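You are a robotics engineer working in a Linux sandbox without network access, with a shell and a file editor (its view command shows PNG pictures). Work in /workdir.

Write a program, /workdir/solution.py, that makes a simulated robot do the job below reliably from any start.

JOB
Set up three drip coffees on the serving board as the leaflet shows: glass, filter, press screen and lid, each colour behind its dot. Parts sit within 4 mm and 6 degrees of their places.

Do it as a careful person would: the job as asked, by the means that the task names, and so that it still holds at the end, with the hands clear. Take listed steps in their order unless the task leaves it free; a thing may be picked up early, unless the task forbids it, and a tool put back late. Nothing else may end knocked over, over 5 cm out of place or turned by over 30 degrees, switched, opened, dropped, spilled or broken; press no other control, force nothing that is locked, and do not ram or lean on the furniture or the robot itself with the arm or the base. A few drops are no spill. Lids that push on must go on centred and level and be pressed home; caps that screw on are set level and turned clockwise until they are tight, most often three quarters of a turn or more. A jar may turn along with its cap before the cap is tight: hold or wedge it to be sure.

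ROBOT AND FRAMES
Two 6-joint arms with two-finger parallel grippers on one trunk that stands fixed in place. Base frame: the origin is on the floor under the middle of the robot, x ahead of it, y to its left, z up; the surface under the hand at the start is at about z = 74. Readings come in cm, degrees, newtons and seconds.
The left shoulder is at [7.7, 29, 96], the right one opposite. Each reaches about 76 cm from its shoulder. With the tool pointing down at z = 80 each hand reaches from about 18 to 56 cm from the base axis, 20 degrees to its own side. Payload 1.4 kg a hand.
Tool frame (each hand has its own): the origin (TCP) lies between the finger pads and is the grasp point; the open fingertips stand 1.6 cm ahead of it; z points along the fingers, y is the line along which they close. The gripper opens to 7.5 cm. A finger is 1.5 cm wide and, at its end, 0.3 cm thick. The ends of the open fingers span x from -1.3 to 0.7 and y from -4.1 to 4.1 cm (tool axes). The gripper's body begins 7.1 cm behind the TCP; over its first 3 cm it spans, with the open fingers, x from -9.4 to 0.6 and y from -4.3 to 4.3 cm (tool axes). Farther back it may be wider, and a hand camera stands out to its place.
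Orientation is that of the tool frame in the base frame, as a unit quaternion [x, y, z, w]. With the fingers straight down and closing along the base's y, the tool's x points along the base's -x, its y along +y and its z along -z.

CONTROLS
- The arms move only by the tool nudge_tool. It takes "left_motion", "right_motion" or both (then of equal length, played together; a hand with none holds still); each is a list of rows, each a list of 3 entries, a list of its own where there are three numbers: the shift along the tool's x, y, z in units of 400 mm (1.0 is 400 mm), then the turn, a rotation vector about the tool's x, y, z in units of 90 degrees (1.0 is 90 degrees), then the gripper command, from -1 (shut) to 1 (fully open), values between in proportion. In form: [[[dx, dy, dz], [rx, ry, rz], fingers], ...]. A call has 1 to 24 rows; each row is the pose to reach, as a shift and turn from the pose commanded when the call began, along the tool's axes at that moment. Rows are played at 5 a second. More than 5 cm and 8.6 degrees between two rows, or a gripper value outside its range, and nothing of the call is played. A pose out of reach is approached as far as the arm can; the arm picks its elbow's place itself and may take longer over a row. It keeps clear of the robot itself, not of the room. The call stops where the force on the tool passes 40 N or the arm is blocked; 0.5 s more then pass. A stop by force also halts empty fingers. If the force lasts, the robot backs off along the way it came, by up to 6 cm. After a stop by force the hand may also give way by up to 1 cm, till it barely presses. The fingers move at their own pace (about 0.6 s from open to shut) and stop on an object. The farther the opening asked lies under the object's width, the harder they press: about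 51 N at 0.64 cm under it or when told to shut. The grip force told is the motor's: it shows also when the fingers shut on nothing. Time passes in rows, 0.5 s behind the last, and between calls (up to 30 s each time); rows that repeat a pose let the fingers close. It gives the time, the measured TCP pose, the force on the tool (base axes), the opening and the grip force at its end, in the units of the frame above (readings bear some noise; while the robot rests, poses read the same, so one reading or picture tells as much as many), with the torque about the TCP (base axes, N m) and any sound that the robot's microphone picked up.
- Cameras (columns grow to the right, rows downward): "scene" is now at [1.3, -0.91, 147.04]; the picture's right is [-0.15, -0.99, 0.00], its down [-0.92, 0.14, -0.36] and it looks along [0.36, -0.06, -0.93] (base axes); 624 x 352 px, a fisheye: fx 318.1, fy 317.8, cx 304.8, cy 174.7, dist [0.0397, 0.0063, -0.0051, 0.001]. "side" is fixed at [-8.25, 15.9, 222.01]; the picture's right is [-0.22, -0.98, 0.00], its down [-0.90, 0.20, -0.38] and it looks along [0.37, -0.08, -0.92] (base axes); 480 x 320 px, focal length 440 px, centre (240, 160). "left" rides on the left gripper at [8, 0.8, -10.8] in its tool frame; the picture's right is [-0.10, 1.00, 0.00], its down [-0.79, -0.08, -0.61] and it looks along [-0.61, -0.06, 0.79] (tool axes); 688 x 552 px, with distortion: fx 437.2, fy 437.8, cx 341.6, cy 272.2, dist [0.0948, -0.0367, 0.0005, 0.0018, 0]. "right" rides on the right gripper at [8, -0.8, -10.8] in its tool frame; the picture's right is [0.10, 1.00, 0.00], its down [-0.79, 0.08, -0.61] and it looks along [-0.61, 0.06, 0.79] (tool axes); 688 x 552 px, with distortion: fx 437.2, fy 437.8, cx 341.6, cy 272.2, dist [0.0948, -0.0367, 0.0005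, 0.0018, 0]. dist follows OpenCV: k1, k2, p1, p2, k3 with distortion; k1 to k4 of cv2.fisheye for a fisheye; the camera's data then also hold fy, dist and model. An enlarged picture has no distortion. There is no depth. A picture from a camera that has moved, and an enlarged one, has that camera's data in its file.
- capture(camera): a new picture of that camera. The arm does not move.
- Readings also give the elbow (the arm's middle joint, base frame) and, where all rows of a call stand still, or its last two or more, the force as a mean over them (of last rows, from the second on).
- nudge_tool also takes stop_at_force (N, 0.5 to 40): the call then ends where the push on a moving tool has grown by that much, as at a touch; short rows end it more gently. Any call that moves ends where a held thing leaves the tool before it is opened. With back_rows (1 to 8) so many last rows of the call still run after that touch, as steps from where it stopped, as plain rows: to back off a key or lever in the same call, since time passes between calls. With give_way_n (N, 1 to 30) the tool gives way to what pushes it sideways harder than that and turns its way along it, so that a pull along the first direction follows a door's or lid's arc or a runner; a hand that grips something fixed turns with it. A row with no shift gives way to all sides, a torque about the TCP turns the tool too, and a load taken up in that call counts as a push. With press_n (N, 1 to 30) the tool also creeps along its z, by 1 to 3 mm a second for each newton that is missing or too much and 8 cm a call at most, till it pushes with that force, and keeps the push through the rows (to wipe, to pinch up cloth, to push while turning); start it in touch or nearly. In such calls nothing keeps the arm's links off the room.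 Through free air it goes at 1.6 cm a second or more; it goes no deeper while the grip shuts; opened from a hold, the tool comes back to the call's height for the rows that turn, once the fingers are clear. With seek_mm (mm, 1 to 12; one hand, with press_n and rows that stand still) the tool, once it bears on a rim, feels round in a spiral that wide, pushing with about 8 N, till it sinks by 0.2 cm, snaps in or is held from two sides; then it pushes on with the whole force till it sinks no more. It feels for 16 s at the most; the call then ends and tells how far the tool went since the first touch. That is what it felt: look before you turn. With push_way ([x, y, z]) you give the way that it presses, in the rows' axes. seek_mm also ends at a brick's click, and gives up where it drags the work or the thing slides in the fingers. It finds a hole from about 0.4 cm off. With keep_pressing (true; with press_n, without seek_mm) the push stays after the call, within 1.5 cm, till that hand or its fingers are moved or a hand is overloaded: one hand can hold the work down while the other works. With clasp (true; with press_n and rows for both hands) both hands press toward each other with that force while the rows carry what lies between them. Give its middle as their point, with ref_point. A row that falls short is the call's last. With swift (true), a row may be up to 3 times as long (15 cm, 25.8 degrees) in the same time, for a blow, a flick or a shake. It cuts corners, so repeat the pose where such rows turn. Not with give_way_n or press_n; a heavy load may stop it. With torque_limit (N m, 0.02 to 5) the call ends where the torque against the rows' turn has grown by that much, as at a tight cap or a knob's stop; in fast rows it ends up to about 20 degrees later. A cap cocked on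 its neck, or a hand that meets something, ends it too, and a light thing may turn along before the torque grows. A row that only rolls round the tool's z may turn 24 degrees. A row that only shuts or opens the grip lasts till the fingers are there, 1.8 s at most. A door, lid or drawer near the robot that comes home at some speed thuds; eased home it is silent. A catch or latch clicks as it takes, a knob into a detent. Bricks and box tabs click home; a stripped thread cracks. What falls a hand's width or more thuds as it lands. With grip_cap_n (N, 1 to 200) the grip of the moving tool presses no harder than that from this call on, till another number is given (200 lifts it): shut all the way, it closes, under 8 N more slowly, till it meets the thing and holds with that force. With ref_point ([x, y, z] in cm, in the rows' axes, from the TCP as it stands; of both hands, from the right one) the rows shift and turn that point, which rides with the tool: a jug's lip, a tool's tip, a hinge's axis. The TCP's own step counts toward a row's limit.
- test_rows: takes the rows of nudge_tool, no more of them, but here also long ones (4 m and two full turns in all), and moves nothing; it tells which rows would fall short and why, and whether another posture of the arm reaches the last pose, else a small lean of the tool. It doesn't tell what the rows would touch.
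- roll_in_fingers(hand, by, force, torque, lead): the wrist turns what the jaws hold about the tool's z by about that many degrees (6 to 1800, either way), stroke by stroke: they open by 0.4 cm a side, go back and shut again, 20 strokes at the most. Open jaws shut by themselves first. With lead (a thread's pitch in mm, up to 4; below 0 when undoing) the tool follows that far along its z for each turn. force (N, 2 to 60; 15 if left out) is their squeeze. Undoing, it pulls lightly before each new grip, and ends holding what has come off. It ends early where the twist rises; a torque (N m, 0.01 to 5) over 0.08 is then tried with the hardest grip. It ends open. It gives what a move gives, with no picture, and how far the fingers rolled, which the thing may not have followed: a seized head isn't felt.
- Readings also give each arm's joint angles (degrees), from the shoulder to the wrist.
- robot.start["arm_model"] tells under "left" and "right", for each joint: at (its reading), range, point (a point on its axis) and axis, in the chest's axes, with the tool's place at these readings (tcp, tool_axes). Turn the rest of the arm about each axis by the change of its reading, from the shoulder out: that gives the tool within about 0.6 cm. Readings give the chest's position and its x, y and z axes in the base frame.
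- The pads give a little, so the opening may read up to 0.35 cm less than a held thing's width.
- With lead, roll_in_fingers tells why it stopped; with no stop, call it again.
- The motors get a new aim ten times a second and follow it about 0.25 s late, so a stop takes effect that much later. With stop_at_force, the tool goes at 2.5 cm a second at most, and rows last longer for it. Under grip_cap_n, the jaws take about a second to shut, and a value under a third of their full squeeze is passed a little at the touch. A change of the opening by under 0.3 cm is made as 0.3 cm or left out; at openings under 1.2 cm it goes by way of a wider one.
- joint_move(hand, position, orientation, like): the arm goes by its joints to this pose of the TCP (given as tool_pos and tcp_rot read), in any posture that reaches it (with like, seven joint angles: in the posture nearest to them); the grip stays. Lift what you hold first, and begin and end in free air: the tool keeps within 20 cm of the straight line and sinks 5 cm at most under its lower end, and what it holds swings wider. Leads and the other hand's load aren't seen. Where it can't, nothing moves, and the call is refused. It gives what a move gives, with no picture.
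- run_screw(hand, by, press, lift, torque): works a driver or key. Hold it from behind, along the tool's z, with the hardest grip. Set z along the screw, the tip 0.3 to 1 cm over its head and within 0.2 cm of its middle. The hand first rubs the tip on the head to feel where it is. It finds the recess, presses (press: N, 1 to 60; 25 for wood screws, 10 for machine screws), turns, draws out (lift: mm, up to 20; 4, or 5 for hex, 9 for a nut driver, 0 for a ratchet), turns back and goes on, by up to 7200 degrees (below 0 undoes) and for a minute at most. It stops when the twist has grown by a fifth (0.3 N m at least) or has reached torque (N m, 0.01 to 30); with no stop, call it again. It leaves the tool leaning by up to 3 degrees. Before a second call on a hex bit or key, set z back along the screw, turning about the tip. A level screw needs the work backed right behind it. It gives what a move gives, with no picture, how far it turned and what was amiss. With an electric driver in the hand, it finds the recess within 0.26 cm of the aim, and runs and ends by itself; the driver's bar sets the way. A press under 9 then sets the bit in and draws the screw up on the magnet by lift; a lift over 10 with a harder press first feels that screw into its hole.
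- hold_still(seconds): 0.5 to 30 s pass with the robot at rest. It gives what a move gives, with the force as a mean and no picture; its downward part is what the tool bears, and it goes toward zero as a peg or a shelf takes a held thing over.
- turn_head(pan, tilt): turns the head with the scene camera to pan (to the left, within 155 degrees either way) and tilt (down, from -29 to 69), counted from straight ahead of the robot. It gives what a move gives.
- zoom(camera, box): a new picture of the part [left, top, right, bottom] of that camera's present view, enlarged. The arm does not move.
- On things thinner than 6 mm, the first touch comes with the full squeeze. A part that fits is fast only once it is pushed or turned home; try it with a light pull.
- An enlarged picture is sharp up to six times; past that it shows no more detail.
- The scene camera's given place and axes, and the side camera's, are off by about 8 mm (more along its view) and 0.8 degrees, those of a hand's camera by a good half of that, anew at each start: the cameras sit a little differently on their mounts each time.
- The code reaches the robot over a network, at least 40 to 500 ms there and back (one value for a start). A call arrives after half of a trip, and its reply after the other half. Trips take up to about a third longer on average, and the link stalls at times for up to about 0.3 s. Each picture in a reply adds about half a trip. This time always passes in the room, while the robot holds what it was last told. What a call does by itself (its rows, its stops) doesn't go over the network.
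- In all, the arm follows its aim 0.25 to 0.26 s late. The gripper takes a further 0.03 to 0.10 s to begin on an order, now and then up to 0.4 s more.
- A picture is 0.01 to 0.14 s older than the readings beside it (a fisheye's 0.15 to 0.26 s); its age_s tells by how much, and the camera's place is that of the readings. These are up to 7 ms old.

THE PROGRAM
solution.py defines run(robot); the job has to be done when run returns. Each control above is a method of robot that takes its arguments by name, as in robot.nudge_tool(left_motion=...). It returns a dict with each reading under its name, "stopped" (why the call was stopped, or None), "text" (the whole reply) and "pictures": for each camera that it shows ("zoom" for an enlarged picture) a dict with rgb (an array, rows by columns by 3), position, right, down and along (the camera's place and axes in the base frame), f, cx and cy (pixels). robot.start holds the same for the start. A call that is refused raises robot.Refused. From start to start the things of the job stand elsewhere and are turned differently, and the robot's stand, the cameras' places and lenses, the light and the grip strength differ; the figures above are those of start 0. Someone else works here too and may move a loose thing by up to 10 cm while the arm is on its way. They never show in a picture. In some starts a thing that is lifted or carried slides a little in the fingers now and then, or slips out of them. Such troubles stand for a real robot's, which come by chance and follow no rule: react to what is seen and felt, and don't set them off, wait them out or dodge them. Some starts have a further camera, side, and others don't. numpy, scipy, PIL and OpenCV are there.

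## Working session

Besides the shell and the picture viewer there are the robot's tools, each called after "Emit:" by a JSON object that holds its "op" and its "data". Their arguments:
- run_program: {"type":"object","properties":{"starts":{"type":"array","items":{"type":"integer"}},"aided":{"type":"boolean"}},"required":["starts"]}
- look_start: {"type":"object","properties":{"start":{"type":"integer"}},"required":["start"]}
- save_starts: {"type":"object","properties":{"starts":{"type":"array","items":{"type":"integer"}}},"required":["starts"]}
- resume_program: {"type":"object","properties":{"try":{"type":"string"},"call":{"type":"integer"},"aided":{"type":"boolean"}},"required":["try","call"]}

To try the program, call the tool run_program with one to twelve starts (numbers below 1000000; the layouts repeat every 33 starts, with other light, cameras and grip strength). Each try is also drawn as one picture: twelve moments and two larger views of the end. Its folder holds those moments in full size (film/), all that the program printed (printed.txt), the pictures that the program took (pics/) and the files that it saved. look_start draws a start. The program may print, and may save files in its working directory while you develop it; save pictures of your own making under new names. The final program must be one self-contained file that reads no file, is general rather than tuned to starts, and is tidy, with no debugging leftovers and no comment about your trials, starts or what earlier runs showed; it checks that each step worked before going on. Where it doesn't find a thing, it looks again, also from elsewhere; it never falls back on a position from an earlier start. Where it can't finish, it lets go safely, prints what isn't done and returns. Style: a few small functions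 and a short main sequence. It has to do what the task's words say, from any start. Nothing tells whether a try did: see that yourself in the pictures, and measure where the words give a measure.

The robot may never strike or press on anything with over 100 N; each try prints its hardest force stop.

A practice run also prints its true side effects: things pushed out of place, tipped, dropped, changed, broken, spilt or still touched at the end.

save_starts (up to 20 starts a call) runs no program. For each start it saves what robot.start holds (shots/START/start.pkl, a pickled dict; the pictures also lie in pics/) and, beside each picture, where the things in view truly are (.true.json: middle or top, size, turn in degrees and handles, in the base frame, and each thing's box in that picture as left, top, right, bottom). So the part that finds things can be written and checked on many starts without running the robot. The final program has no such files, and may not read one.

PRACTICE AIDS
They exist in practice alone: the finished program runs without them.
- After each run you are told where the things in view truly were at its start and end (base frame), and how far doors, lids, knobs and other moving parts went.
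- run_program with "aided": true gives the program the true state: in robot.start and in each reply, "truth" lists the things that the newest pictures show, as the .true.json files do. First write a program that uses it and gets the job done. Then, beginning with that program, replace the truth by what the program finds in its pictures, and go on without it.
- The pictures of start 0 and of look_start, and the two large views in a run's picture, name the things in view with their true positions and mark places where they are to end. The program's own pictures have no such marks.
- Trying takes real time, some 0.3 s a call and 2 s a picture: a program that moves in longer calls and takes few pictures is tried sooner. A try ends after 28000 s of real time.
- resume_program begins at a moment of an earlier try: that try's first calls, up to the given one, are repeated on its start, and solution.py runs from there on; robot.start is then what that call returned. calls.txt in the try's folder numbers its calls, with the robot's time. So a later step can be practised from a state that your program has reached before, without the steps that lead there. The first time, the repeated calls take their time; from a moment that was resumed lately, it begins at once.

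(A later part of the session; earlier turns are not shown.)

View /workdir/tmp/scenes0.png

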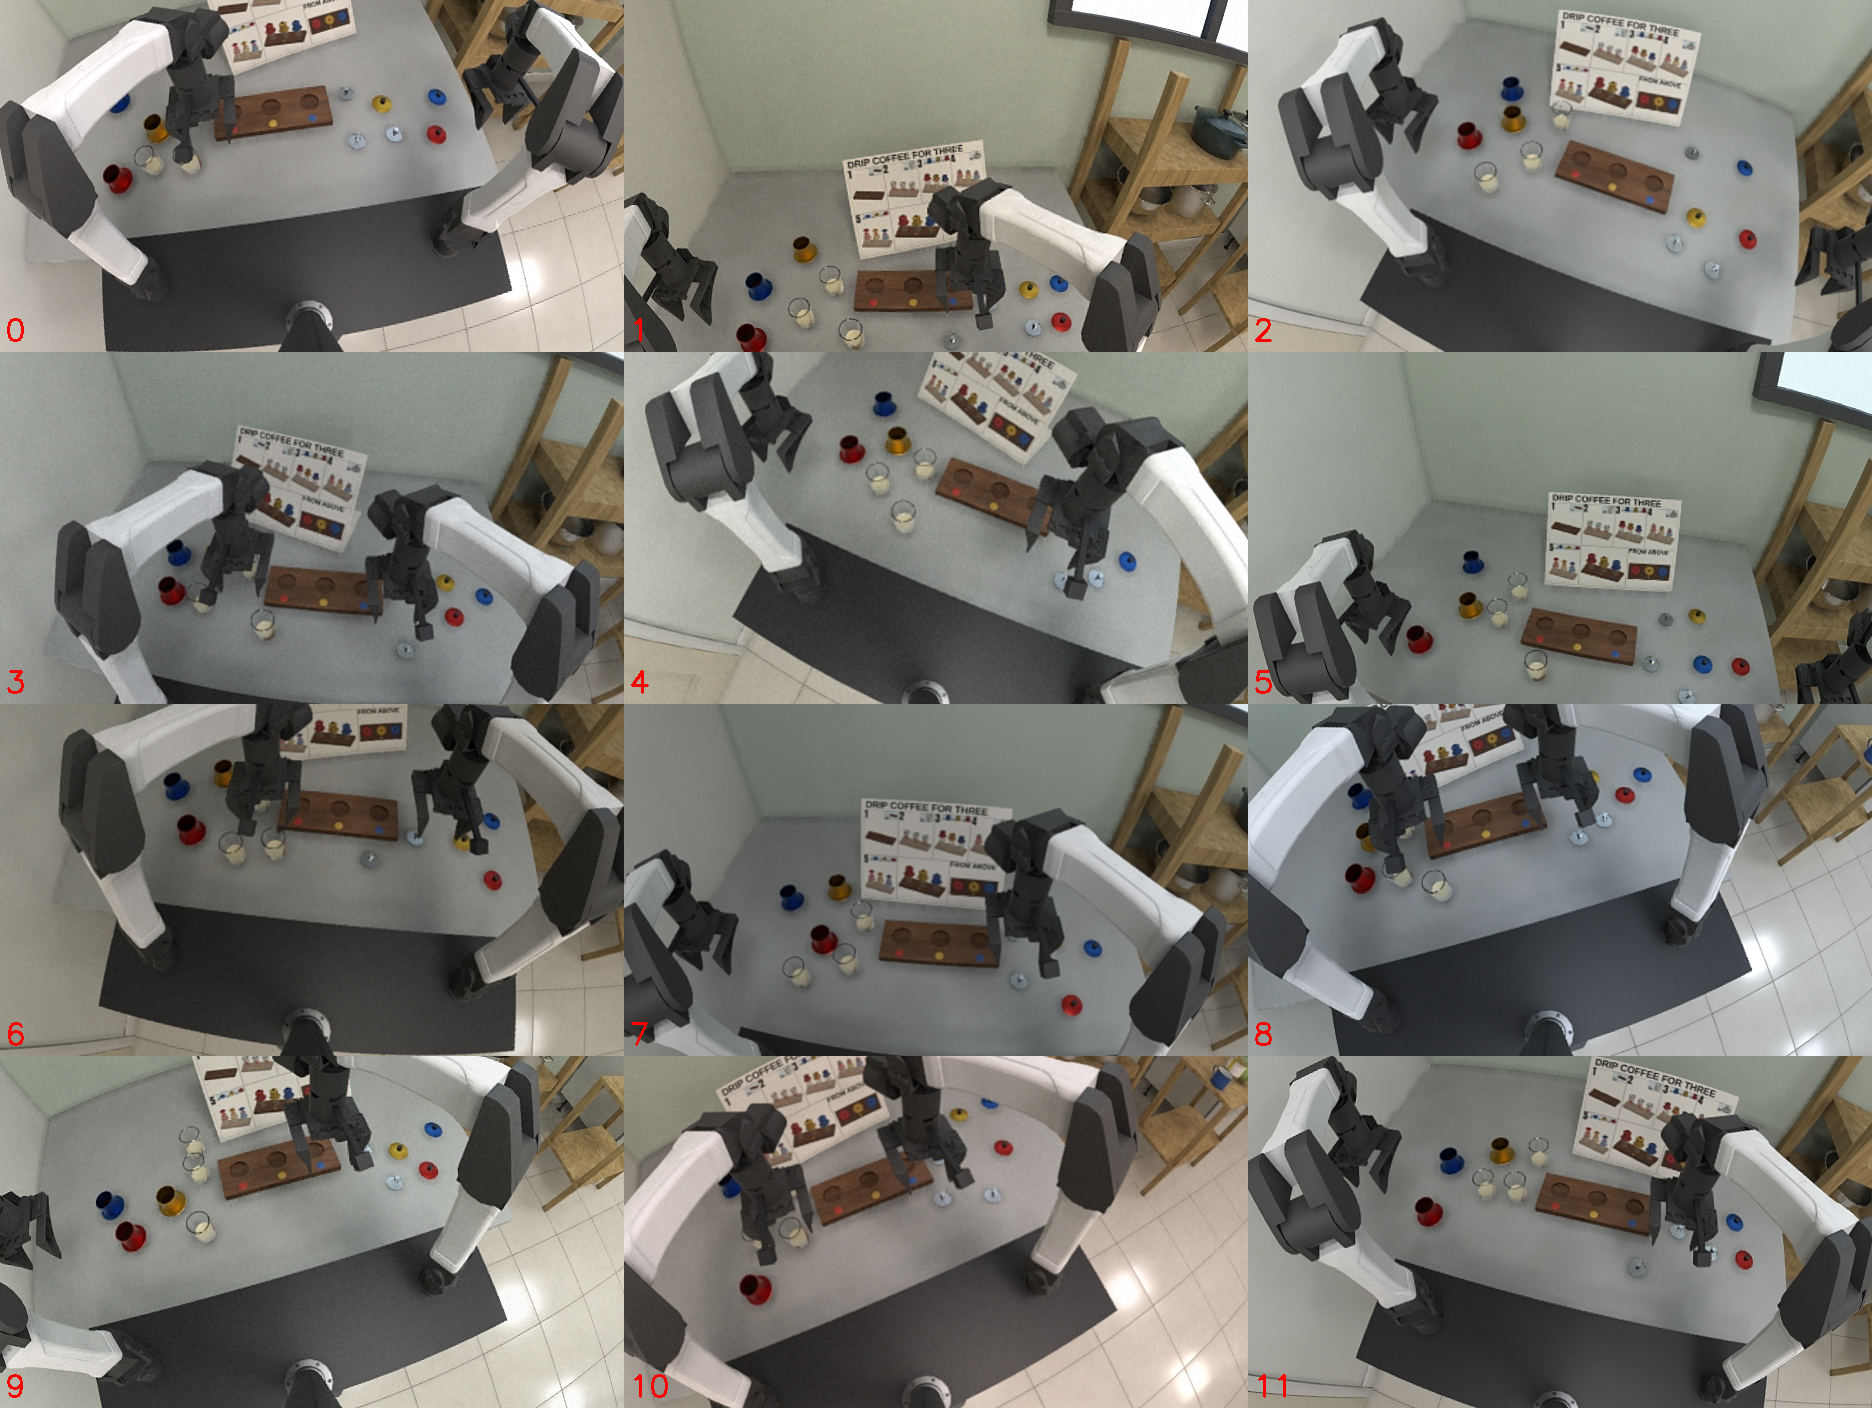

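```bash
cd /workdir; cat > solution.py <<'E'
import numpy as np, cv2
def run(robot):
    print([m for m in dir(robot) if not m.startswith('_')])
    r=robot.turn_head(pan=0,tilt=50)
    print(r['text']); print(r.keys(), r['pictures'].keys())
    r=robot.capture(camera='scene'); print(r['text'])
    for box in ([230,40,420,190],[230,40,330,120],[320,40,420,120],[230,110,330,190],[320,110,420,190],[130,130,270,260],[230,170,400,270],[380,160,520,290]):
        r=robot.zoom(camera='scene',box=box)
        print(r['text']); print({k:(v.shape if k=='rgb' else v) for k,v in r['pictures']['zoom'].items()})
E
```

```text
(no output)
```

Emit:
{"op": "run_program", "data": {"starts": [2]}}

```text
start 2: the program ran to its end; ended at 8 s after 10 calls; force stops 0; side effects: none; picture: runs/003_start2/film.png
truly, at the start (base frame, cm): coffee glass middle [44.0, 24.8, 77.8], turned -98.0 degrees; coffee filter middle [44.9, 45.7, 76.9], turned -93.0 degrees; press screen middle [35.6, -18.2, 75.6], turned -126.0 degrees; filter lid middle [43.7, -39.1, 75.4], turned -70.0 degrees; coffee glass middle [60.6, 22.6, 77.8], turned -115.0 degrees; coffee filter middle [55.4, 36.1, 76.9], turned -91.0 degrees; press screen middle [65.7, -18.1, 75.6], turned -116.0 degrees; filter lid middle [44.8, -22.6, 75.4], turned -102.0 degrees; coffee glass middle [33.7, 33.1, 77.8], turned -74.0 degrees; coffee filter middle [66.6, 42.1, 76.9], turned -102.0 degrees; press screen middle [32.1, -29.9, 75.6], turned -77.0 degrees; filter lid middle [67.3, -36.2, 75.4], turned -100.0 degrees
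truly, at the end (base frame, cm): coffee glass middle [44.0, 24.8, 77.8], turned -98.0 degrees; coffee filter middle [44.9, 45.7, 76.9], turned -93.0 degrees; press screen middle [35.6, -18.2, 75.6], turned -126.0 degrees; filter lid middle [43.7, -39.1, 75.4], turned -70.0 degrees; coffee glass middle [60.6, 22.6, 77.8], turned -115.0 degrees; coffee filter middle [55.4, 36.1, 76.9], turned -91.0 degrees; press screen middle [65.7, -18.1, 75.6], turned -116.0 degrees; filter lid middle [44.8, -22.6, 75.4], turned -102.0 degrees; coffee glass middle [33.7, 33.1, 77.8], turned -74.0 degrees; coffee filter middle [66.6, 42.1, 76.9], turned -102.0 degrees; press screen middle [32.1, -29.9, 75.6], turned -77.0 degrees; filter lid middle [67.3, -36.2, 75.4], turned -100.0 degrees
 an f, cx and cy of its own
{'position': array([3.7800e+00, 1.0000e-02, 1.4942e+02]), 'right': array([ 0.0015, -1.    ,  0.    ]), 'down': array([-0.7655, -0.0011, -0.6434]), 'along': array([ 0.6434,  0.001 , -0.7655]), 'f': 958.0, 'cx': 241.6, 'cy': 511.5, 'age_s': 0.176, 'rgb': (624, 624, 3)}
5.83 times; it has an f, cx and cy of its own
{'position': array([3.7800e+00, 1.0000e-02, 1.4942e+02]), 'right': array([ 0.0015, -1.    ,  0.    ]), 'down': array([-0.7655, -0.0011, -0.6434]), 'along': array([ 0.6434,  0.001 , -0.7655]), 'f': 1854.8, 'cx': 468.0, 'cy': 895.2, 'age_s': 0.169, 'rgb': (624, 624, 3)}
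5.59 times; it has an f, cx and cy of its own
{'position': array([3.7800e+00, 1.0000e-02, 1.4942e+02]), 'right': array([ 0.0015, -1.    ,  0.    ]), 'down': array([-0.7655, -0.0011, -0.6434]), 'along': array([ 0.6434,  0.001 , -0.7655]), 'f': 1779.2, 'cx': -86.0, 'cy': 881.7, 'age_s': 0.183, 'rgb': (624, 624, 3)}
6.08 times; it has an f, cx and cy of its own
{'position': array([3.7800e+00, 1.0000e-02, 1.4942e+02]), 'right': array([ 0.0015, -1.    ,  0.    ]), 'down': array([-0.7655, -0.0011, -0.6434]), 'along': array([ 0.6434,  0.001 , -0.7655]), 'f': 1934.5, 'cx': 468.3, 'cy': 467.0, 'age_s': 0.19, 'rgb': (624, 624, 3)}
5.88 times; it has an f, cx and cy of its own
{'position': array([3.7800e+00, 1.0000e-02, 1.4942e+02]), 'right': array([ 0.0015, -1.    ,  0.    ]), 'down': array([-0.7655, -0.0011, -0.6434]), 'along': array([ 0.6434,  0.001 , -0.7655]), 'f': 1869.7, 'cx': -89.5, 'cy': 465.6, 'age_s': 0.17, 'rgb': (624, 624, 3)}
3.86 times; it has an f, cx and cy of its own
{'position': array([3.7800e+00, 1.0000e-02, 1.4942e+02]), 'right': array([ 0.0015, -1.    ,  0.    ]), 'down': array([-0.7655, -0.0011, -0.6434]), 'along': array([ 0.6434,  0.001 , -0.7655]), 'f': 1228.4, 'cx': 758.8, 'cy': 221.8, 'age_s': 0.177, 'rgb': (624, 624, 3)}
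3.49 times; it has an f, cx and cy of its own
{'position': array([3.7800e+00, 1.0000e-02, 1.4942e+02]), 'right': array([ 0.0015, -1.    ,  0.    ]), 'down': array([-0.7655, -0.0011, -0.6434]), 'along': array([ 0.6434,  0.001 , -0.7655]), 'f': 1111.1, 'cx': 272.8, 'cy': 144.3, 'age_s': 0.168, 'rgb': (624, 624, 3)}
3.38 times; it has an f, cx and cy of its own
{'position': array([3.7800e+00, 1.0000e-02, 1.4942e+02]), 'right': array([ 0.0015, -1.    ,  0.    ]), 'down': array([-0.7655, -0.0011, -0.6434]), 'along': array([ 0.6434,  0.001 , -0.7655]), 'f': 1075.2, 'cx': -258.6, 'cy': 104.1, 'age_s': 0.178, 'rgb': (624, 624, 3)}
```

```bash
cd /workdir; ls -R runs/003_start2; head -50 runs/003_start2/printed.txt; cat runs/003_start2/calls.txt
```

```text
runs/003_start2:
calls.txt
film
film.png
pics
printed.txt
solution.py

runs/003_start2/film:
00_0s.png
01_0s.png
02_2s.png
03_2s.png
04_2s.png
05_2s.png
06_8s.png
07_8s.png
08_8s.png
09_8s.png
10_8s.png
11_8s.png

runs/003_start2/pics:
000_left.json
000_left.png
000_right.json
000_right.png
000_scene.json
000_scene.png
000_side.json
000_side.png
002_scene.json
002_scene.png
003_zoom.json
003_zoom.png
004_zoom.json
004_zoom.png
005_zoom.json
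005_zoom.png
006_zoom.json
006_zoom.png
007_zoom.json
007_zoom.png
008_zoom.json
008_zoom.png
009_zoom.json
009_zoom.png
010_zoom.json
010_zoom.png
['Refused', 'start']
t: 1.6
left_tool_pos: [25.31, 47.06, 98.34]
left_tcp_rot: [-0.001, 1.0, 0.004, -0.001]
left_ft_force: [-0.1, 0.2, 0.3]
left_wrist_torque: [0.02, 0.01, 0.02]
left_finger_gap: 7.49
left_finger_force: 0.1
left_joint angles: [-35.5, 4.2, 0.0, 99.5, 76.1, 90.4, -35.3]
left_elbow: [9.2, 32.3, 122.29]
right_tool_pos: [26.73, -45.35, 95.94]
right_tcp_rot: [0.002, 1.0, -0.003, -0.002]
right_ft_force: [0.6, -0.4, 1.0]
right_wrist_torque: [-0.01, -0.02, -0.01]
right_finger_gap: 7.49
right_finger_force: 0.1
right_joint angles: [-31.2, 5.1, 0.0, 104.0, 70.9, 90.4, -31.0]
right_elbow: [9.71, -32.19, 122.3]
chest position: [0.01, -0.01, 96.02]
chest axes: [[1.0, 0.0, 0.0], [0.0, 1.0, 0.0], [0.0, 0.0, 1.0]]
head pan, tilt: [0.1, 50.0]
dict_keys(['stopped', 'text', 't', 'left_tool_pos', 'left_tcp_rot', 'left_ft_force', 'left_wrist_torque', 'left_finger_gap', 'left_finger_force', 'left_joint angles', 'left_elbow', 'right_tool_pos', 'right_tcp_rot', 'right_ft_force', 'right_wrist_torque', 'right_finger_gap', 'right_finger_force', 'right_joint angles', 'right_elbow', 'chest position', 'chest axes', 'head pan, tilt', 'pictures']) dict_keys([])
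taken
3.01 times; it has an f, cx and cy of its own
{'position': array([3.7800e+00, 1.0000e-02, 1.4942e+02]), 'right': array([ 0.0015, -1.    ,  0.    ]), 'down': array([-0.7655, -0.0011, -0.6434]), 'along': array([ 0.6434,  0.001 , -0.7655]), 'f': 958.0, 'cx': 241.6, 'cy': 511.5, 'age_s': 0.176, 'rgb': (624, 624, 3)}
5.83 times; it has an f, cx and cy of its own
{'position': array([3.7800e+00, 1.0000e-02, 1.4942e+02]), 'right': array([ 0.0015, -1.    ,  0.    ]), 'down': array([-0.7655, -0.0011, -0.6434]), 'along': array([ 0.6434,  0.001 , -0.7655]), 'f': 1854.8, 'cx': 468.0, 'cy': 895.2, 'age_s': 0.169, 'rgb': (624, 624, 3)}
5.59 times; it has an f, cx and cy of its own
{'position': array([3.7800e+00, 1.0000e-02, 1.4942e+02]), 'right': array([ 0.0015, -1.    ,  0.    ]), 'down': array([-0.7655, -0.0011, -0.6434]), 'along': array([ 0.6434,  0.001 , -0.7655]), 'f': 1779.2, 'cx': -86.0, 'cy': 881.7, 'age_s': 0.183, 'rgb': (624, 624, 3)}
6.08 times; it has an f, cx and cy of its own
{'position': array([3.7800e+00, 1.0000e-02, 1.4942e+02]), 'right': array([ 0.0015, -1.    ,  0.    ]), 'down': array([-0.7655, -0.0011, -0.6434]), 'along': array([ 0.6434,  0.001 , -0.7655]), 'f': 1934.5, 'cx': 468.3, 'cy': 467.0, 'age_s': 0.19, 'rgb': (624, 624, 3)}
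5.88 times; it has an f, cx and cy of its own
{'position': array([3.7800e+00, 1.0000e-02, 1.4942e+02]), 'right': array([ 0.0015, -1.    ,  0.    ]), 'down': array([-0.7655, -0.0011, -0.6434]), 'along': array([ 0.6434,  0.001 , -0.7655]), 'f': 1869.7, 'cx': -89.5, 'cy': 465.6, 'age_s': 0.17, 'rgb': (624, 624, 3)}
3.86 times; it has an f, cx and cy of its own
{'position': array([3.7800e+00, 1.0000e-02, 1.4942e+02]), 'right': array([ 0.0015, -1.    ,  0.    ]), 'down': array([-0.7655, -0.0011, -0.6434]), 'along': array([ 0.6434,  0.001 , -0.7655]), 'f': 1228.4, 'cx': 758.8, 'cy': 221.8, 'age_s': 0.177, 'rgb': (624, 624, 3)}
3.49 times; it has an f, cx and cy of its own
{'position': array([3.7800e+00, 1.0000e-02, 1.4942e+02]), 'right': array([ 0.0015, -1.    ,  0.    ]), 'down': array([-0.7655, -0.0011, -0.6434]), 'along': array([ 0.6434,  0.001 , -0.7655]), 'f': 1111.1, 'cx': 272.8, 'cy': 144.3, 'age_s': 0.168, 'rgb': (624, 624, 3)}
3.38 times; it has an f, cx and cy of its own
{'position': array([3.7800e+00, 1.0000e-02, 1.4942e+02]), 'right': array([ 0.0015, -1.    ,  0.    ]), 'down': array([-0.7655, -0.0011, -0.6434]), 'along': array([ 0.6434,  0.001 , -0.7655]), 'f': 1075.2, 'cx': -258.6, 'cy': 104.1, 'age_s': 0.178, 'rgb': (624, 624, 3)}
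1 1.6 s turn_head
2 2.0 s capture
3 2.8 s zoom
4 3.5 s zoom
5 4.1 s zoom
6 4.9 s zoom
7 5.6 s zoom
8 6.3 s zoom
9 7.0 s zoom
10 7.7 s zoom
```

```bash
cd /workdir; cat > tmp/mont.py <<'E'
import sys,cv2,numpy as np,os
# mont.py out cols scale files...
out,cols,sc=sys.argv[1],int(sys.argv[2]),float(sys.argv[3])
ims=[]
for f in sys.argv[4:]:
    im=cv2.imread(f); im=cv2.resize(im,None,fx=sc,fy=sc,interpolation=cv2.INTER_AREA if sc<1 else cv2.INTER_CUBIC)
    cv2.putText(im,os.path.basename(f)[:-4],(3,14),0,0.5,(0,0,255),1); ims.append(im)
H=max(i.shape[0] for i in ims);W=max(i.shape[1] for i in ims)
rows=(len(ims)+cols-1)//cols
o=np.zeros((rows*H,cols*W,3),np.uint8)
for k,i in enumerate(ims): o[k//cols*H:k//cols*H+i.shape[0],k%cols*W:k%cols*W+i.shape[1]]=i
cv2.imwrite(out,o)
E
P=runs/003_start2/pics; python3 tmp/mont.py tmp/m.png 2 1 $P/00[4567]_zoom.png;  python3 tmp/mont.py tmp/m2.png 2 1 $P/00[389]_zoom.png $P/010_zoom.png
```

```text
(no output)
```

View /workdir/tmp/m.png

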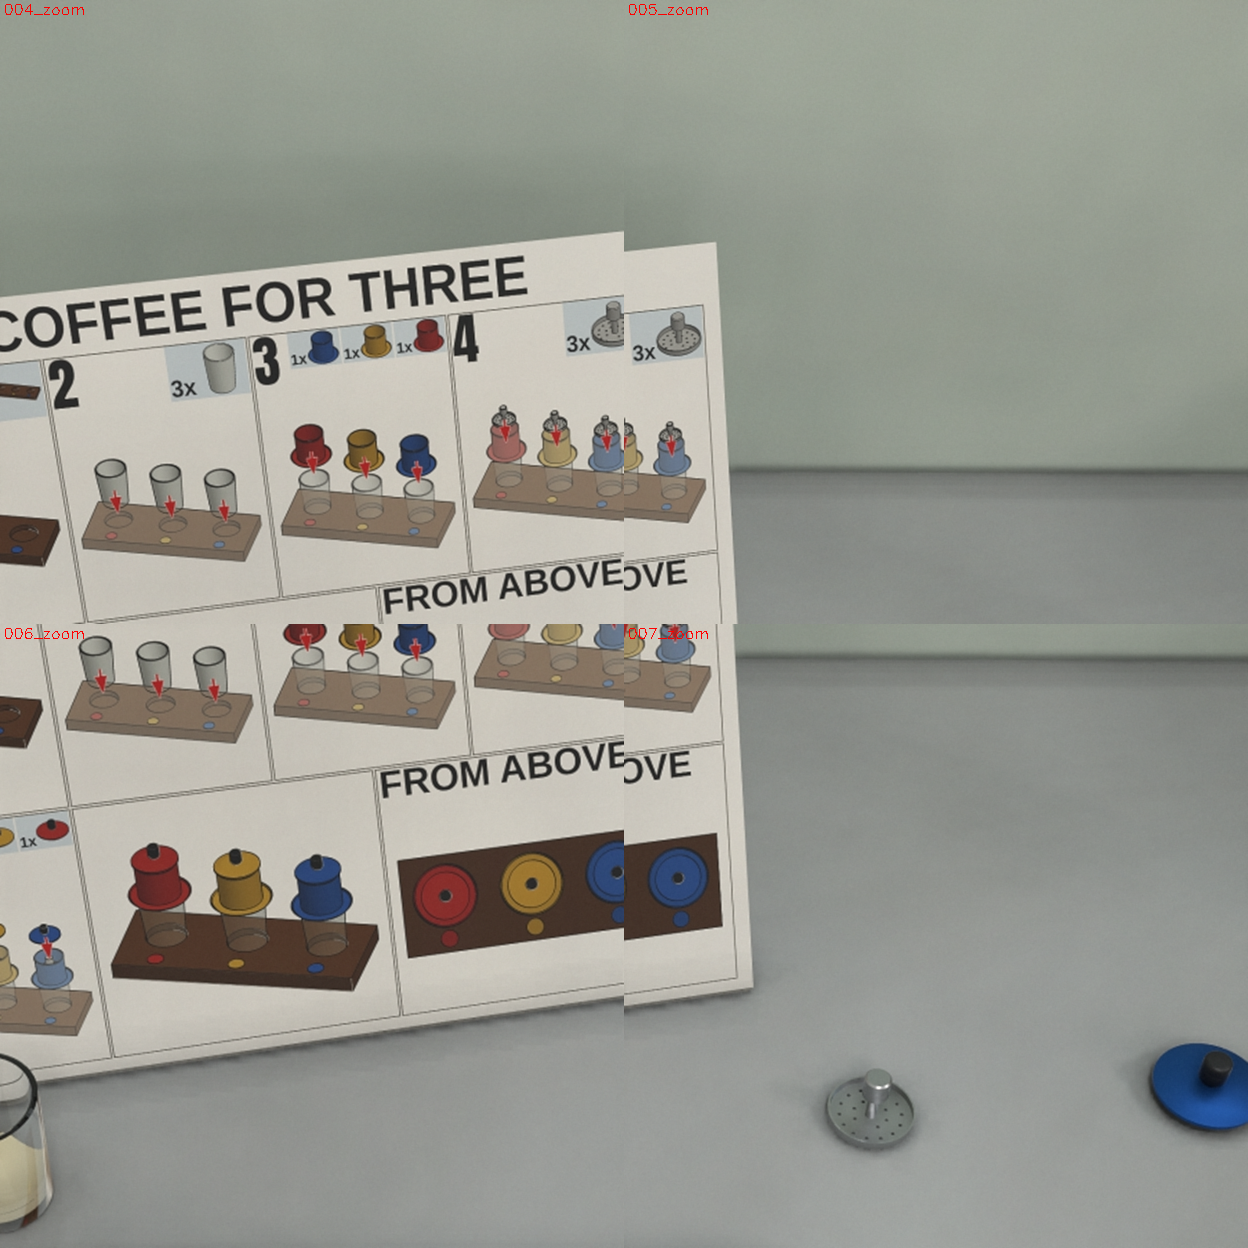

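View /workdir/tmp/m2.png

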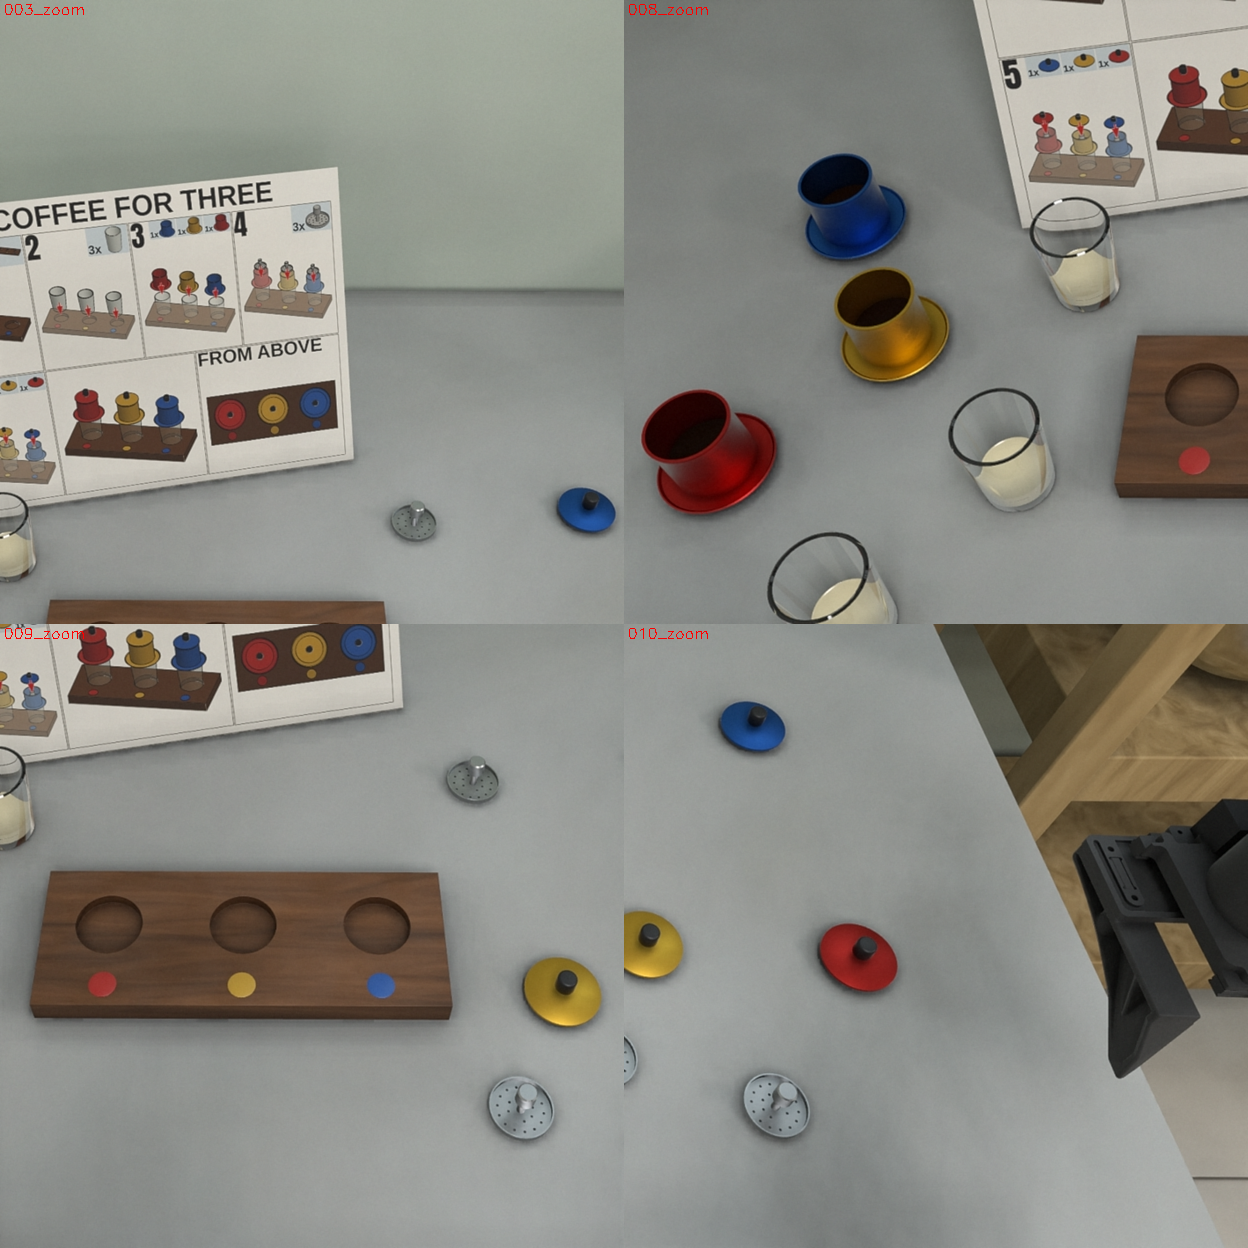

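```bash
cd /workdir; cat > tmp/kin.py <<'E'
import numpy as np,pickle
from scipy.spatial.transform import Rotation as Rot
from scipy.optimize import least_squares
st=pickle.load(open('/workdir/shots/0/start.pkl','rb'))
J=[0,1,3,4,5,6]
def fk(m,q):
    R=np.eye(3);t=np.zeros(3);pts=[];axs=[]
    for k,j in enumerate(J):
        a=np.array(m['axis'][j]);p=np.array(m['point'][j]);a=a/np.linalg.norm(a)
        pts.append(R@p+t);axs.append(R@a)
        Rj=Rot.from_rotvec(a*np.radians(q[k]-m['at'][j])).as_matrix()
        t=t+R@(p-Rj@p);R=R@Rj
    return R@m['tcp']+t+[0,0,96],R@np.array(m['tool_axes']).T,np.array(pts)+[0,0,96],np.array(axs)
def Rtool(psi,th):
    return Rot.from_euler('ZY',[psi,180-th],degrees=True).as_matrix()
def ik(m,p,R,q0=None):
    lo=np.array([m['range'][j][0] for j in J]);hi=np.array([m['range'][j][1] for j in J])
    q=np.array([m['at'][j] for j in J]) if q0 is None else q0.copy()
    for it in range(60):
        P,Q,pts,axs=fk(m,q)
        e=np.r_[p-P,20*Rot.from_matrix(R@Q.T).as_rotvec()]
        if np.abs(e).max()<0.01:break
        Jm=np.vstack([np.cross(axs,P-pts).T,20*axs.T])
        d=np.linalg.solve(Jm.T@Jm+1.0*np.eye(6),Jm.T@e)
        d*=min(1,0.4/np.abs(d).max())
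        q=np.clip(q+np.degrees(d),lo,hi)
    return q,np.linalg.norm(e)
if __name__=='__main__':
    m=st['arm_model']['left']
    print(Rtool(0,30).round(2))
    for q3 in (2,10,20,30,60,94,120,175):
        q=np.array([0,13,q3,0,90,0.]);P,Q,pts,_=fk(m,q);print(q3,np.linalg.norm(pts[3]-pts[1]),P.round(1),Q[:,2].round(2))
    for z in (77,90):
      print('z',z,'rows: heading rel radial, cols tilt')
      ths=(-45,-30,-15,0,15,25,35,45,55)
      print('    ',ths)
      for psi in (0,20,45,70,90,110,120,135,150):
        row=[]
        for th in ths:
            best=0;q0=np.array([0,13,94,72,90,0.]);
            ok=[]
            for r in np.arange(30,78,2.):
                q,e=ik(m,np.array([6+r,30,z]),Rtool(psi,th),q0)
                if e<0.1 and q[2]>25: ok.append(r);q0=q
            row.append(f'{min(ok):.0f}-{max(ok):.0f}' if ok else '  -  ')
        print('%4d'%psi,*row)
E
python3 tmp/kin.py
```

```text
[[-0.87  0.    0.5 ]
 [ 0.    1.    0.  ]
 [-0.5   0.   -0.87]]
2 51.348198510956706 [ 25.  30. 169.] [0.26 0.   0.97]
10 51.59191349297385 [ 31.4  30.  167. ] [0.39 0.   0.92]
20 51.54325520185235 [ 39.   30.  163.3] [0.54 0.   0.84]
30 51.10252501072585 [ 45.9  30.  158.3] [0.68 0.   0.73]
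60 47.476269264598045 [ 59.9  30.  137.4] [0.96 0.   0.29]
94 39.480950488929686 [ 60.8  30.  109.1] [ 0.96  0.   -0.29]
120 30.993670465967774 [50.5 30.  89.8] [ 0.73  0.   -0.68]
175 8.49250194199107 [ 8.8 30.  73.4] [-0.14 -0.   -0.99]
z 77 rows: heading rel radial, cols tilt
     (-45, -30, -15, 0, 15, 25, 35, 45, 55)
   0   -   30-34 30-42 30-48 30-54 30-58 30-62 30-66 30-70
  20   -   30-36 30-42 30-48 30-54 30-58 30-62 30-66 30-68
  45 30-32 30-38 30-44 30-48 30-54 30-56 30-60 30-62 30-64
  70 30-40 30-44 30-48 30-50 30-52 30-54 30-56 30-56 30-56
  90 30-48 30-50 30-52 30-52 30-52 30-52 30-52 30-50 36-48
 110 30-56 30-56 30-54 30-54 30-52 30-50   -     -     -  
 120 30-60 30-58 30-56 30-54   -     -     -     -     -  
 135 30-32 30-32   -     -     -     -     -     -     -  
 150   -     -     -     -     -     -     -     -     -  
z 90 rows: heading rel radial, cols tilt
     (-45, -30, -15, 0, 15, 25, 35, 45, 55)
   0   -     -   30-36 30-44 30-50 30-56 30-60 30-64 30-68
  20   -     -   30-36 30-44 30-50 30-56 30-60 30-64 30-68
  45   -   30-32 30-40 30-46 30-50 30-54 30-56 30-60 30-62
  70 30-32 30-40 30-44 30-48 30-50 30-50 30-52 30-54 30-54
  90 30-46 30-48 30-48 30-48 30-48 30-48 30-48 30-46 36-42
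 110 30-56 30-54 30-52 30-50 30-46 30-44   -     -     -  
 120 30-60 30-56 30-54 30-50   -     -     -     -     -  
 135 30-32 30-32   -     -     -     -     -     -     -  
 150   -     -     -     -     -     -     -     -     -  
```

```bash
cd /workdir; mkdir -p dev; cat > dev/base.py <<'E'
import numpy as np, cv2, pickle
from scipy.spatial.transform import Rotation as Rot
np.set_printoptions(precision=2,suppress=True,linewidth=160)
def Rtool(psi,th):
    return Rot.from_euler('ZY',[psi,180-th],degrees=True).as_matrix()
class Rig:
    def __init__(s,robot):
        s.robot=robot; s.last=robot.start; s.n=0; s.log=[]
        s.cmd={h:s.pose(h) for h in('left','right')}; s.grip={'left':1.0,'right':1.0}
    def pose(s,h):
        return np.array(s.last[h+'_tool_pos']),Rot.from_quat(s.last[h+'_tcp_rot']).as_matrix()
    def call(s,name,tag='',**k):
        r=getattr(s.robot,name)(**k); s.n+=1
        if 'left_tool_pos' in r: s.last=r
        e={a:b for a,b in s.last.items() if a not in('pictures','text','truth','arm_model')}
        e.update(n=s.n,name=name,tag=tag,truth=r.get('truth'),cmd=dict(s.cmd),pics=list(r.get('pictures',{})))
        s.log.append(e)
        if r.get('stopped'): print(s.n,name,'STOPPED',r['stopped'])
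        return r
    def save(s): pickle.dump(s.log,open('log.pkl','wb'))
    def go(s,h,p,R,grip=None,step=3.5,hold=1,say=True,**k):
        p=np.array(p,float);p0,R0=s.cmd[h]
        if grip is not None: s.grip[h]=grip
        d=R0.T@(p-p0); w=Rot.from_matrix(R0.T@R).as_rotvec(degrees=True)
        n=int(np.ceil(max(np.linalg.norm(d)/step,np.linalg.norm(w)/7,1)))
        if n+hold>24:
            r=s.go(h,(p+p0)/2,R0@Rot.from_rotvec(w/2,degrees=True).as_matrix(),step=step,hold=0,say=False,**k)
            return s.go(h,p,R,step=step,hold=hold,say=say,**k)
        rows=[[list(d*f/40),list(w*f/90),s.grip[h]] for f in list(np.arange(1,n+1)/n)+[1]*hold]
        s.cmd[h]=(p,R)
        r=s.call('nudge_tool',**{h+'_motion':rows},**k)
        if say: s.say(h)
        return r
    def say(s,h):
        p,R=s.cmd[h];P,Q=s.pose(h)
        print(s.n,'t',s.last['t'],h,'cmd',p,'err',P-p,'rot',Rot.from_matrix(Q@R.T).as_rotvec(degrees=True),'F',s.last[h+'_ft_force'],'gap',s.last[h+'_finger_gap'],s.last[h+'_finger_force'])
    def zoom_at(s,cam,P,half,base=None):
        c=s.campic[cam] if base is None else base
        u=project(c,np.array([P],float))[0]
        H,W=c['rgb'].shape[:2]
        x=float(np.clip(u[0],half,W-half));y=float(np.clip(u[1],half,H-half))
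        return s.call('zoom',camera=cam,box=[x-half,y-half,x+half,y+half])
def project(c,P):
    X=(P-c['position'])@np.array([c['right'],c['down'],c['along']]).T
    x,y=X[:,0]/X[:,2],X[:,1]/X[:,2]
    if c.get('model')=='fisheye':
        r=np.hypot(x,y)+1e-9;t=np.arctan(r);k=c['dist']
        f=t*(1+k[0]*t**2+k[1]*t**4+k[2]*t**6+k[3]*t**8)/r;x,y=x*f,y*f
    elif c.get('model')=='radial':
        k1,k2,p1,p2,k3=c['dist'];r2=x*x+y*y;f=1+k1*r2+k2*r2**2+k3*r2**3
        x,y=x*f+2*p1*x*y+p2*(r2+2*x*x),y*f+p1*(r2+2*y*y)+2*p2*x*y
    return np.c_[x*c['f']+c['cx'],y*c.get('fy',c['f'])+c['cy']]
E
cat > dev/e1.py <<'E'
def run(robot):
    g=Rig(robot)
    r=g.call('turn_head',pan=0,tilt=62)
    sc=g.call('capture',camera='scene')['pictures']['scene']
    r=g.go('left',[32,8,90],Rtool(-30,35))
    print(r['text'],list(r['pictures']))
    g.zoom_at('scene',[30,10,94],55,sc)
    g.go('right',[30,-14,90],Rtool(75,50))
    g.call('capture',camera='right')
    g.go('left',[32,8,90],Rtool(-15,0),grip=-0.7)
    g.call('capture',camera='right')
    g.call('capture',camera='left')
    g.zoom_at('scene',[30,10,94],55,sc)
    g.go('left',[32,8,90],Rtool(-15,0),grip=1,hold=3)
    g.call('capture',camera='right')
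    g.go('right',[30,-20,90],Rtool(0,35))
    # views of things
    for h,P,dz in (('left',(44.0,24.8),87),('left',(44.9,45.7),87),('right',(35.6,-18.2),82),('right',(43.7,-39.1),82)):
        sh=np.array([6,30 if h=='left' else -30]);d=np.array(P)-sh;psi=np.degrees(np.arctan2(d[1],d[0]));u=d/np.linalg.norm(d)
        g.go(h,[*(P-u*4),93],Rtool(psi,25))
        for th,back,z in ((10,3,dz),(35,4,dz),(45,5,dz)):
            g.go(h,[*(P-u*back),z],Rtool(psi,th))
            g.call('capture',camera=h)
        g.go(h,[*(P-u*4),93],Rtool(psi,25))
    g.save()
E
cat dev/base.py dev/e1.py > solution.py
```

```text
(no output)
```

Emit:
{"op": "run_program", "data": {"starts": [2], "aided": true}}

```text
start 2: the program ran to its end; ended at 68 s after 45 calls; force stops 0; side effects: none; picture: runs/004_start2/film.png
truly, at the start (base frame, cm): coffee glass middle [44.0, 24.8, 77.8], turned -98.0 degrees; coffee filter middle [44.9, 45.7, 76.9], turned -93.0 degrees; press screen middle [35.6, -18.2, 75.6], turned -126.0 degrees; filter lid middle [43.7, -39.1, 75.4], turned -70.0 degrees; coffee glass middle [60.6, 22.6, 77.8], turned -115.0 degrees; coffee filter middle [55.4, 36.1, 76.9], turned -91.0 degrees; press screen middle [65.7, -18.1, 75.6], turned -116.0 degrees; filter lid middle [44.8, -22.6, 75.4], turned -102.0 degrees; coffee glass middle [33.7, 33.1, 77.8], turned -74.0 degrees; coffee filter middle [66.6, 42.1, 76.9], turned -102.0 degrees; press screen middle [32.1, -29.9, 75.6], turned -77.0 degrees; filter lid middle [67.3, -36.2, 75.4], turned -100.0 degrees
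truly, at the end (base frame, cm): coffee glass middle [44.0, 24.8, 77.8], turned -98.0 degrees; coffee filter middle [44.9, 45.7, 76.9], turned -93.0 degrees; press screen middle [35.6, -18.2, 75.6], turned -126.0 degrees; filter lid middle [43.7, -39.1, 75.4], turned -70.0 degrees; coffee glass middle [60.6, 22.6, 77.8], turned -115.0 degrees; coffee filter middle [55.4, 36.1, 76.9], turned -91.0 degrees; press screen middle [65.7, -18.1, 75.6], turned -116.0 degrees; filter lid middle [44.8, -22.6, 75.4], turned -102.0 degrees; coffee glass middle [33.7, 33.1, 77.8], turned -74.0 degrees; coffee filter middle [66.6, 42.1, 76.9], turned -102.0 degrees; press screen middle [32.1, -29.9, 75.6], turned -77.0 degrees; filter lid middle [67.3, -36.2, 75.4], turned -100.0 degrees; serving board middle [48.7, 2.0, 75.1], turned -90.0 degrees
 30. -20.  90.] err [ 0.01  0.05 -0.02] rot [-0.07 -0.28  0.22] F [-1.0, -1.8, -0.3] gap 7.49 0.0
14 t 23.9 left cmd [40.04 25.34 93.  ] err [-0.06  0.06 -0.01] rot [ 0.22  0.2  -0.04] F [2.5, -1.6, 1.1] gap 7.49 0.1
15 t 25.7 left cmd [41.03 25.21 87.  ] err [-0.01 -0.01  0.03] rot [ 0.08 -0.35 -0.02] F [-6.4, 0.1, -0.5] gap 7.49 0.0
17 t 28.3 left cmd [40.04 25.34 87.  ] err [-0.05  0.04 -0.04] rot [0.17 0.12 0.03] F [2.7, -1.0, -0.7] gap 7.49 0.1
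19 t 30.6 left cmd [39.05 25.48 87.  ] err [-0.08 -0.03 -0.07] rot [ 0.28  0.23 -0.04] F [3.5, -0.2, 0.8] gap 7.49 0.0
21 t 33.0 left cmd [40.04 25.34 93.  ] err [-0.07 -0.01 -0.05] rot [-0.03 -0.25 -0.09] F [-3.0, 0.6, 0.2] gap 7.49 0.1
22 t 35.3 left cmd [41.19 44.2  93.  ] err [-0.02  0.08  0.04] rot [ 0.14 -0.02 -0.23] F [4.3, 1.5, 0.9] gap 7.49 0.0
23 t 37.1 left cmd [42.12 44.58 87.  ] err [0.05 0.   0.  ] rot [ 0.22 -0.24 -0.09] F [-4.6, -0.7, 1.2] gap 7.49 0.0
25 t 39.8 left cmd [41.19 44.2  87.  ] err [-0.09  0.05  0.  ] rot [0.02 0.27 0.04] F [0.0, 1.5, 0.9] gap 7.49 0.1
27 t 42.2 left cmd [40.26 43.83 87.  ] err [-0.03  0.   -0.03] rot [-0.04  0.48 -0.12] F [2.4, 0.9, -0.8] gap 7.49 0.0
29 t 44.6 left cmd [41.19 44.2  93.  ] err [0.09 0.04 0.04] rot [ 0.14 -0.27  0.  ] F [-3.5, -1.8, -2.1] gap 7.49 0.1
30 t 46.6 right cmd [ 31.88 -19.68  93.  ] err [0.03 0.06 0.03] rot [-0.2  -0.2  -0.42] F [-2.5, -0.7, -1.1] gap 7.49 0.0
31 t 48.6 right cmd [ 32.81 -19.31  82.  ] err [-0.13  0.01  0.05] rot [-0.04 -0.06  0.02] F [-2.5, 0.3, 1.3] gap 7.49 0.1
33 t 51.2 right cmd [ 31.88 -19.68  82.  ] err [ 0.05 -0.03  0.01] rot [0.02 0.05 0.02] F [1.9, 2.5, -1.3] gap 7.49 0.1
35 t 53.5 right cmd [ 30.96 -20.05  82.  ] err [0.15 0.   0.01] rot [-0.37  1.31 -0.07] F [1.1, 1.7, -1.3] gap 7.49 0.1
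37 t 56.1 right cmd [ 31.88 -19.68  93.  ] err [ 0.4   0.09 -0.06] rot [-0.21  1.1   0.11] F [-1.4, -2.0, -2.0] gap 7.49 0.0
38 t 58.4 right cmd [ 39.81 -38.16  93.  ] err [ 0.35  0.16 -0.03] rot [-0.4   1.34  0.15] F [-1.8, 0.6, -1.4] gap 7.49 0.1
39 t 60.4 right cmd [ 40.78 -38.4   82.  ] err [0.17 0.02 0.11] rot [-0.67  0.96  0.13] F [-0.8, 0.1, 1.4] gap 7.49 0.1
41 t 63.1 right cmd [ 39.81 -38.16  82.  ] err [ 0.12  0.03 -0.03] rot [-0.3   1.56 -0.19] F [3.7, -0.7, -0.8] gap 7.49 0.1
43 t 65.4 right cmd [ 38.84 -37.93  82.  ] err [0.07 0.08 0.02] rot [-0.51  1.18  0.12] F [2.9, -1.5, -0.5] gap 7.49 0.1
45 t 68.0 right cmd [ 39.81 -38.16  93.  ] err [0.34 0.19 0.01] rot [-0.54  1.13  0.13] F [-2.1, -0.4, -1.8] gap 7.49 0.0
```

```bash
cd /workdir; head -42 runs/004_start2/printed.txt | cut -c1-220; ls runs/004_start2 runs/004_start2/pics | grep -v json
```

```text
3 t 5.8 left cmd [32.  8. 90.] err [-0.04  0.11 -0.1 ] rot [ 0.04  0.18 -0.01] F [-2.1, 1.1, 1.2] gap 7.49 0.1
t: 5.8
left_tool_pos: [31.96, 8.11, 89.9]
left_tcp_rot: [0.247, 0.922, -0.078, 0.289]
left_ft_force: [-2.1, 1.1, 1.2]
left_wrist_torque: [-0.02, 0.01, 0.02]
left_finger_gap: 7.49
left_finger_force: 0.1
left_joint angles: [42.2, -2.3, 0.0, 129.9, 18.1, 96.9, 10.1]
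left_elbow: [6.69, 29.41, 122.4]
right_tool_pos: [26.72, -45.35, 95.94]
right_tcp_rot: [0.002, 1.0, -0.003, -0.002]
right_ft_force: [0.7, -0.2, 0.0]
right_wrist_torque: [0.01, 0.02, 0.04]
right_finger_gap: 7.49
right_finger_force: 0.2
right_joint angles: [-31.2, 5.1, 0.0, 104.0, 70.9, 90.4, -31.0]
right_elbow: [9.71, -32.19, 122.3]
left joints allow a turn about the tool's z of: [130.0, -110.0]
chest position: [0.01, -0.01, 96.02]
chest axes: [[1.0, 0.0, 0.0], [0.0, 1.0, 0.0], [0.0, 0.0, 1.0]]
head pan, tilt: [0.1, 62.0] []
5 t 10.3 right cmd [ 30. -14.  90.] err [ 0.    0.   -0.09] rot [-0.1   0.22 -0.24] F [-1.0, -0.2, 0.5] gap 7.49 0.0
7 t 13.4 left cmd [32.  8. 90.] err [ 0.02  0.03 -0.06] rot [ 0.34 -0.04 -0.17] F [-2.7, 2.1, -1.2] gap 1.09 0.2
11 t 17.6 left cmd [32.  8. 90.] err [ 0.03  0.01 -0.05] rot [ 0.33 -0.16 -0.17] F [0.3, -0.5, -1.0] gap 7.49 0.0
13 t 21.6 right cmd [ 30. -20.  90.] err [ 0.01  0.05 -0.02] rot [-0.07 -0.28  0.22] F [-1.0, -1.8, -0.3] gap 7.49 0.0
14 t 23.9 left cmd [40.04 25.34 93.  ] err [-0.06  0.06 -0.01] rot [ 0.22  0.2  -0.04] F [2.5, -1.6, 1.1] gap 7.49 0.1
15 t 25.7 left cmd [41.03 25.21 87.  ] err [-0.01 -0.01  0.03] rot [ 0.08 -0.35 -0.02] F [-6.4, 0.1, -0.5] gap 7.49 0.0
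17 t 28.3 left cmd [40.04 25.34 87.  ] err [-0.05  0.04 -0.04] rot [0.17 0.12 0.03] F [2.7, -1.0, -0.7] gap 7.49 0.1
19 t 30.6 left cmd [39.05 25.48 87.  ] err [-0.08 -0.03 -0.07] rot [ 0.28  0.23 -0.04] F [3.5, -0.2, 0.8] gap 7.49 0.0
21 t 33.0 left cmd [40.04 25.34 93.  ] err [-0.07 -0.01 -0.05] rot [-0.03 -0.25 -0.09] F [-3.0, 0.6, 0.2] gap 7.49 0.1
22 t 35.3 left cmd [41.19 44.2  93.  ] err [-0.02  0.08  0.04] rot [ 0.14 -0.02 -0.23] F [4.3, 1.5, 0.9] gap 7.49 0.0
23 t 37.1 left cmd [42.12 44.58 87.  ] err [0.05 0.   0.  ] rot [ 0.22 -0.24 -0.09] F [-4.6, -0.7, 1.2] gap 7.49 0.0
25 t 39.8 left cmd [41.19 44.2  87.  ] err [-0.09  0.05  0.  ] rot [0.02 0.27 0.04] F [0.0, 1.5, 0.9] gap 7.49 0.1
27 t 42.2 left cmd [40.26 43.83 87.  ] err [-0.03  0.   -0.03] rot [-0.04  0.48 -0.12] F [2.4, 0.9, -0.8] gap 7.49 0.0
29 t 44.6 left cmd [41.19 44.2  93.  ] err [0.09 0.04 0.04] rot [ 0.14 -0.27  0.  ] F [-3.5, -1.8, -2.1] gap 7.49 0.1
30 t 46.6 right cmd [ 31.88 -19.68  93.  ] err [0.03 0.06 0.03] rot [-0.2  -0.2  -0.42] F [-2.5, -0.7, -1.1] gap 7.49 0.0
31 t 48.6 right cmd [ 32.81 -19.31  82.  ] err [-0.13  0.01  0.05] rot [-0.04 -0.06  0.02] F [-2.5, 0.3, 1.3] gap 7.49 0.1
33 t 51.2 right cmd [ 31.88 -19.68  82.  ] err [ 0.05 -0.03  0.01] rot [0.02 0.05 0.02] F [1.9, 2.5, -1.3] gap 7.49 0.1
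35 t 53.5 right cmd [ 30.96 -20.05  82.  ] err [0.15 0.   0.01] rot [-0.37  1.31 -0.07] F [1.1, 1.7, -1.3] gap 7.49 0.1
37 t 56.1 right cmd [ 31.88 -19.68  93.  ] err [ 0.4   0.09 -0.06] rot [-0.21  1.1   0.11] F [-1.4, -2.0, -2.0] gap 7.49 0.0
38 t 58.4 right cmd [ 39.81 -38.16  93.  ] err [ 0.35  0.16 -0.03] rot [-0.4   1.34  0.15] F [-1.8, 0.6, -1.4] gap 7.49 0.1
runs/004_start2:
calls.txt
film
film.png
log.pkl
pics
printed.txt
solution.py

runs/004_start2/pics:
000_left.png
000_right.png
000_scene.png
000_side.png
002_scene.png
004_zoom.png
007_right.png
009_right.png
010_left.png
011_zoom.png
014_right.png
019_left.png
021_left.png
024_left.png
029_left.png
031_left.png
034_left.png
039_right.png
041_right.png
043_right.png
049_right.png
051_right.png
053_right.png
```

```bash
cd /workdir; P=runs/004_start2/pics; python3 tmp/mont.py tmp/m.png 3 0.9 $P/004_zoom.png $P/007_right.png $P/009_right.png $P/010_left.png $P/011_zoom.png $P/014_right.png; python3 tmp/mont.py tmp/m2.png 3 0.8 $P/0{19,21,24,29,31,34}_left.png $P/0{39,41,43,49,51,53}_right.png; cat runs/004_start2/calls.txt | head -20
```

```text
1 1.5 s turn_head
2 2.0 s capture
3 5.8 s nudge_tool
4 6.3 s zoom
5 10.3 s nudge_tool
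6 10.8 s capture
7 13.4 s nudge_tool
8 13.8 s capture
9 14.5 s capture
10 15.2 s zoom
11 17.6 s nudge_tool
12 18.0 s capture
13 21.6 s nudge_tool
14 23.9 s nudge_tool
15 25.7 s nudge_tool
16 26.1 s capture
17 28.3 s nudge_tool
18 28.8 s capture
19 30.6 s nudge_tool
20 31.0 s capture
```

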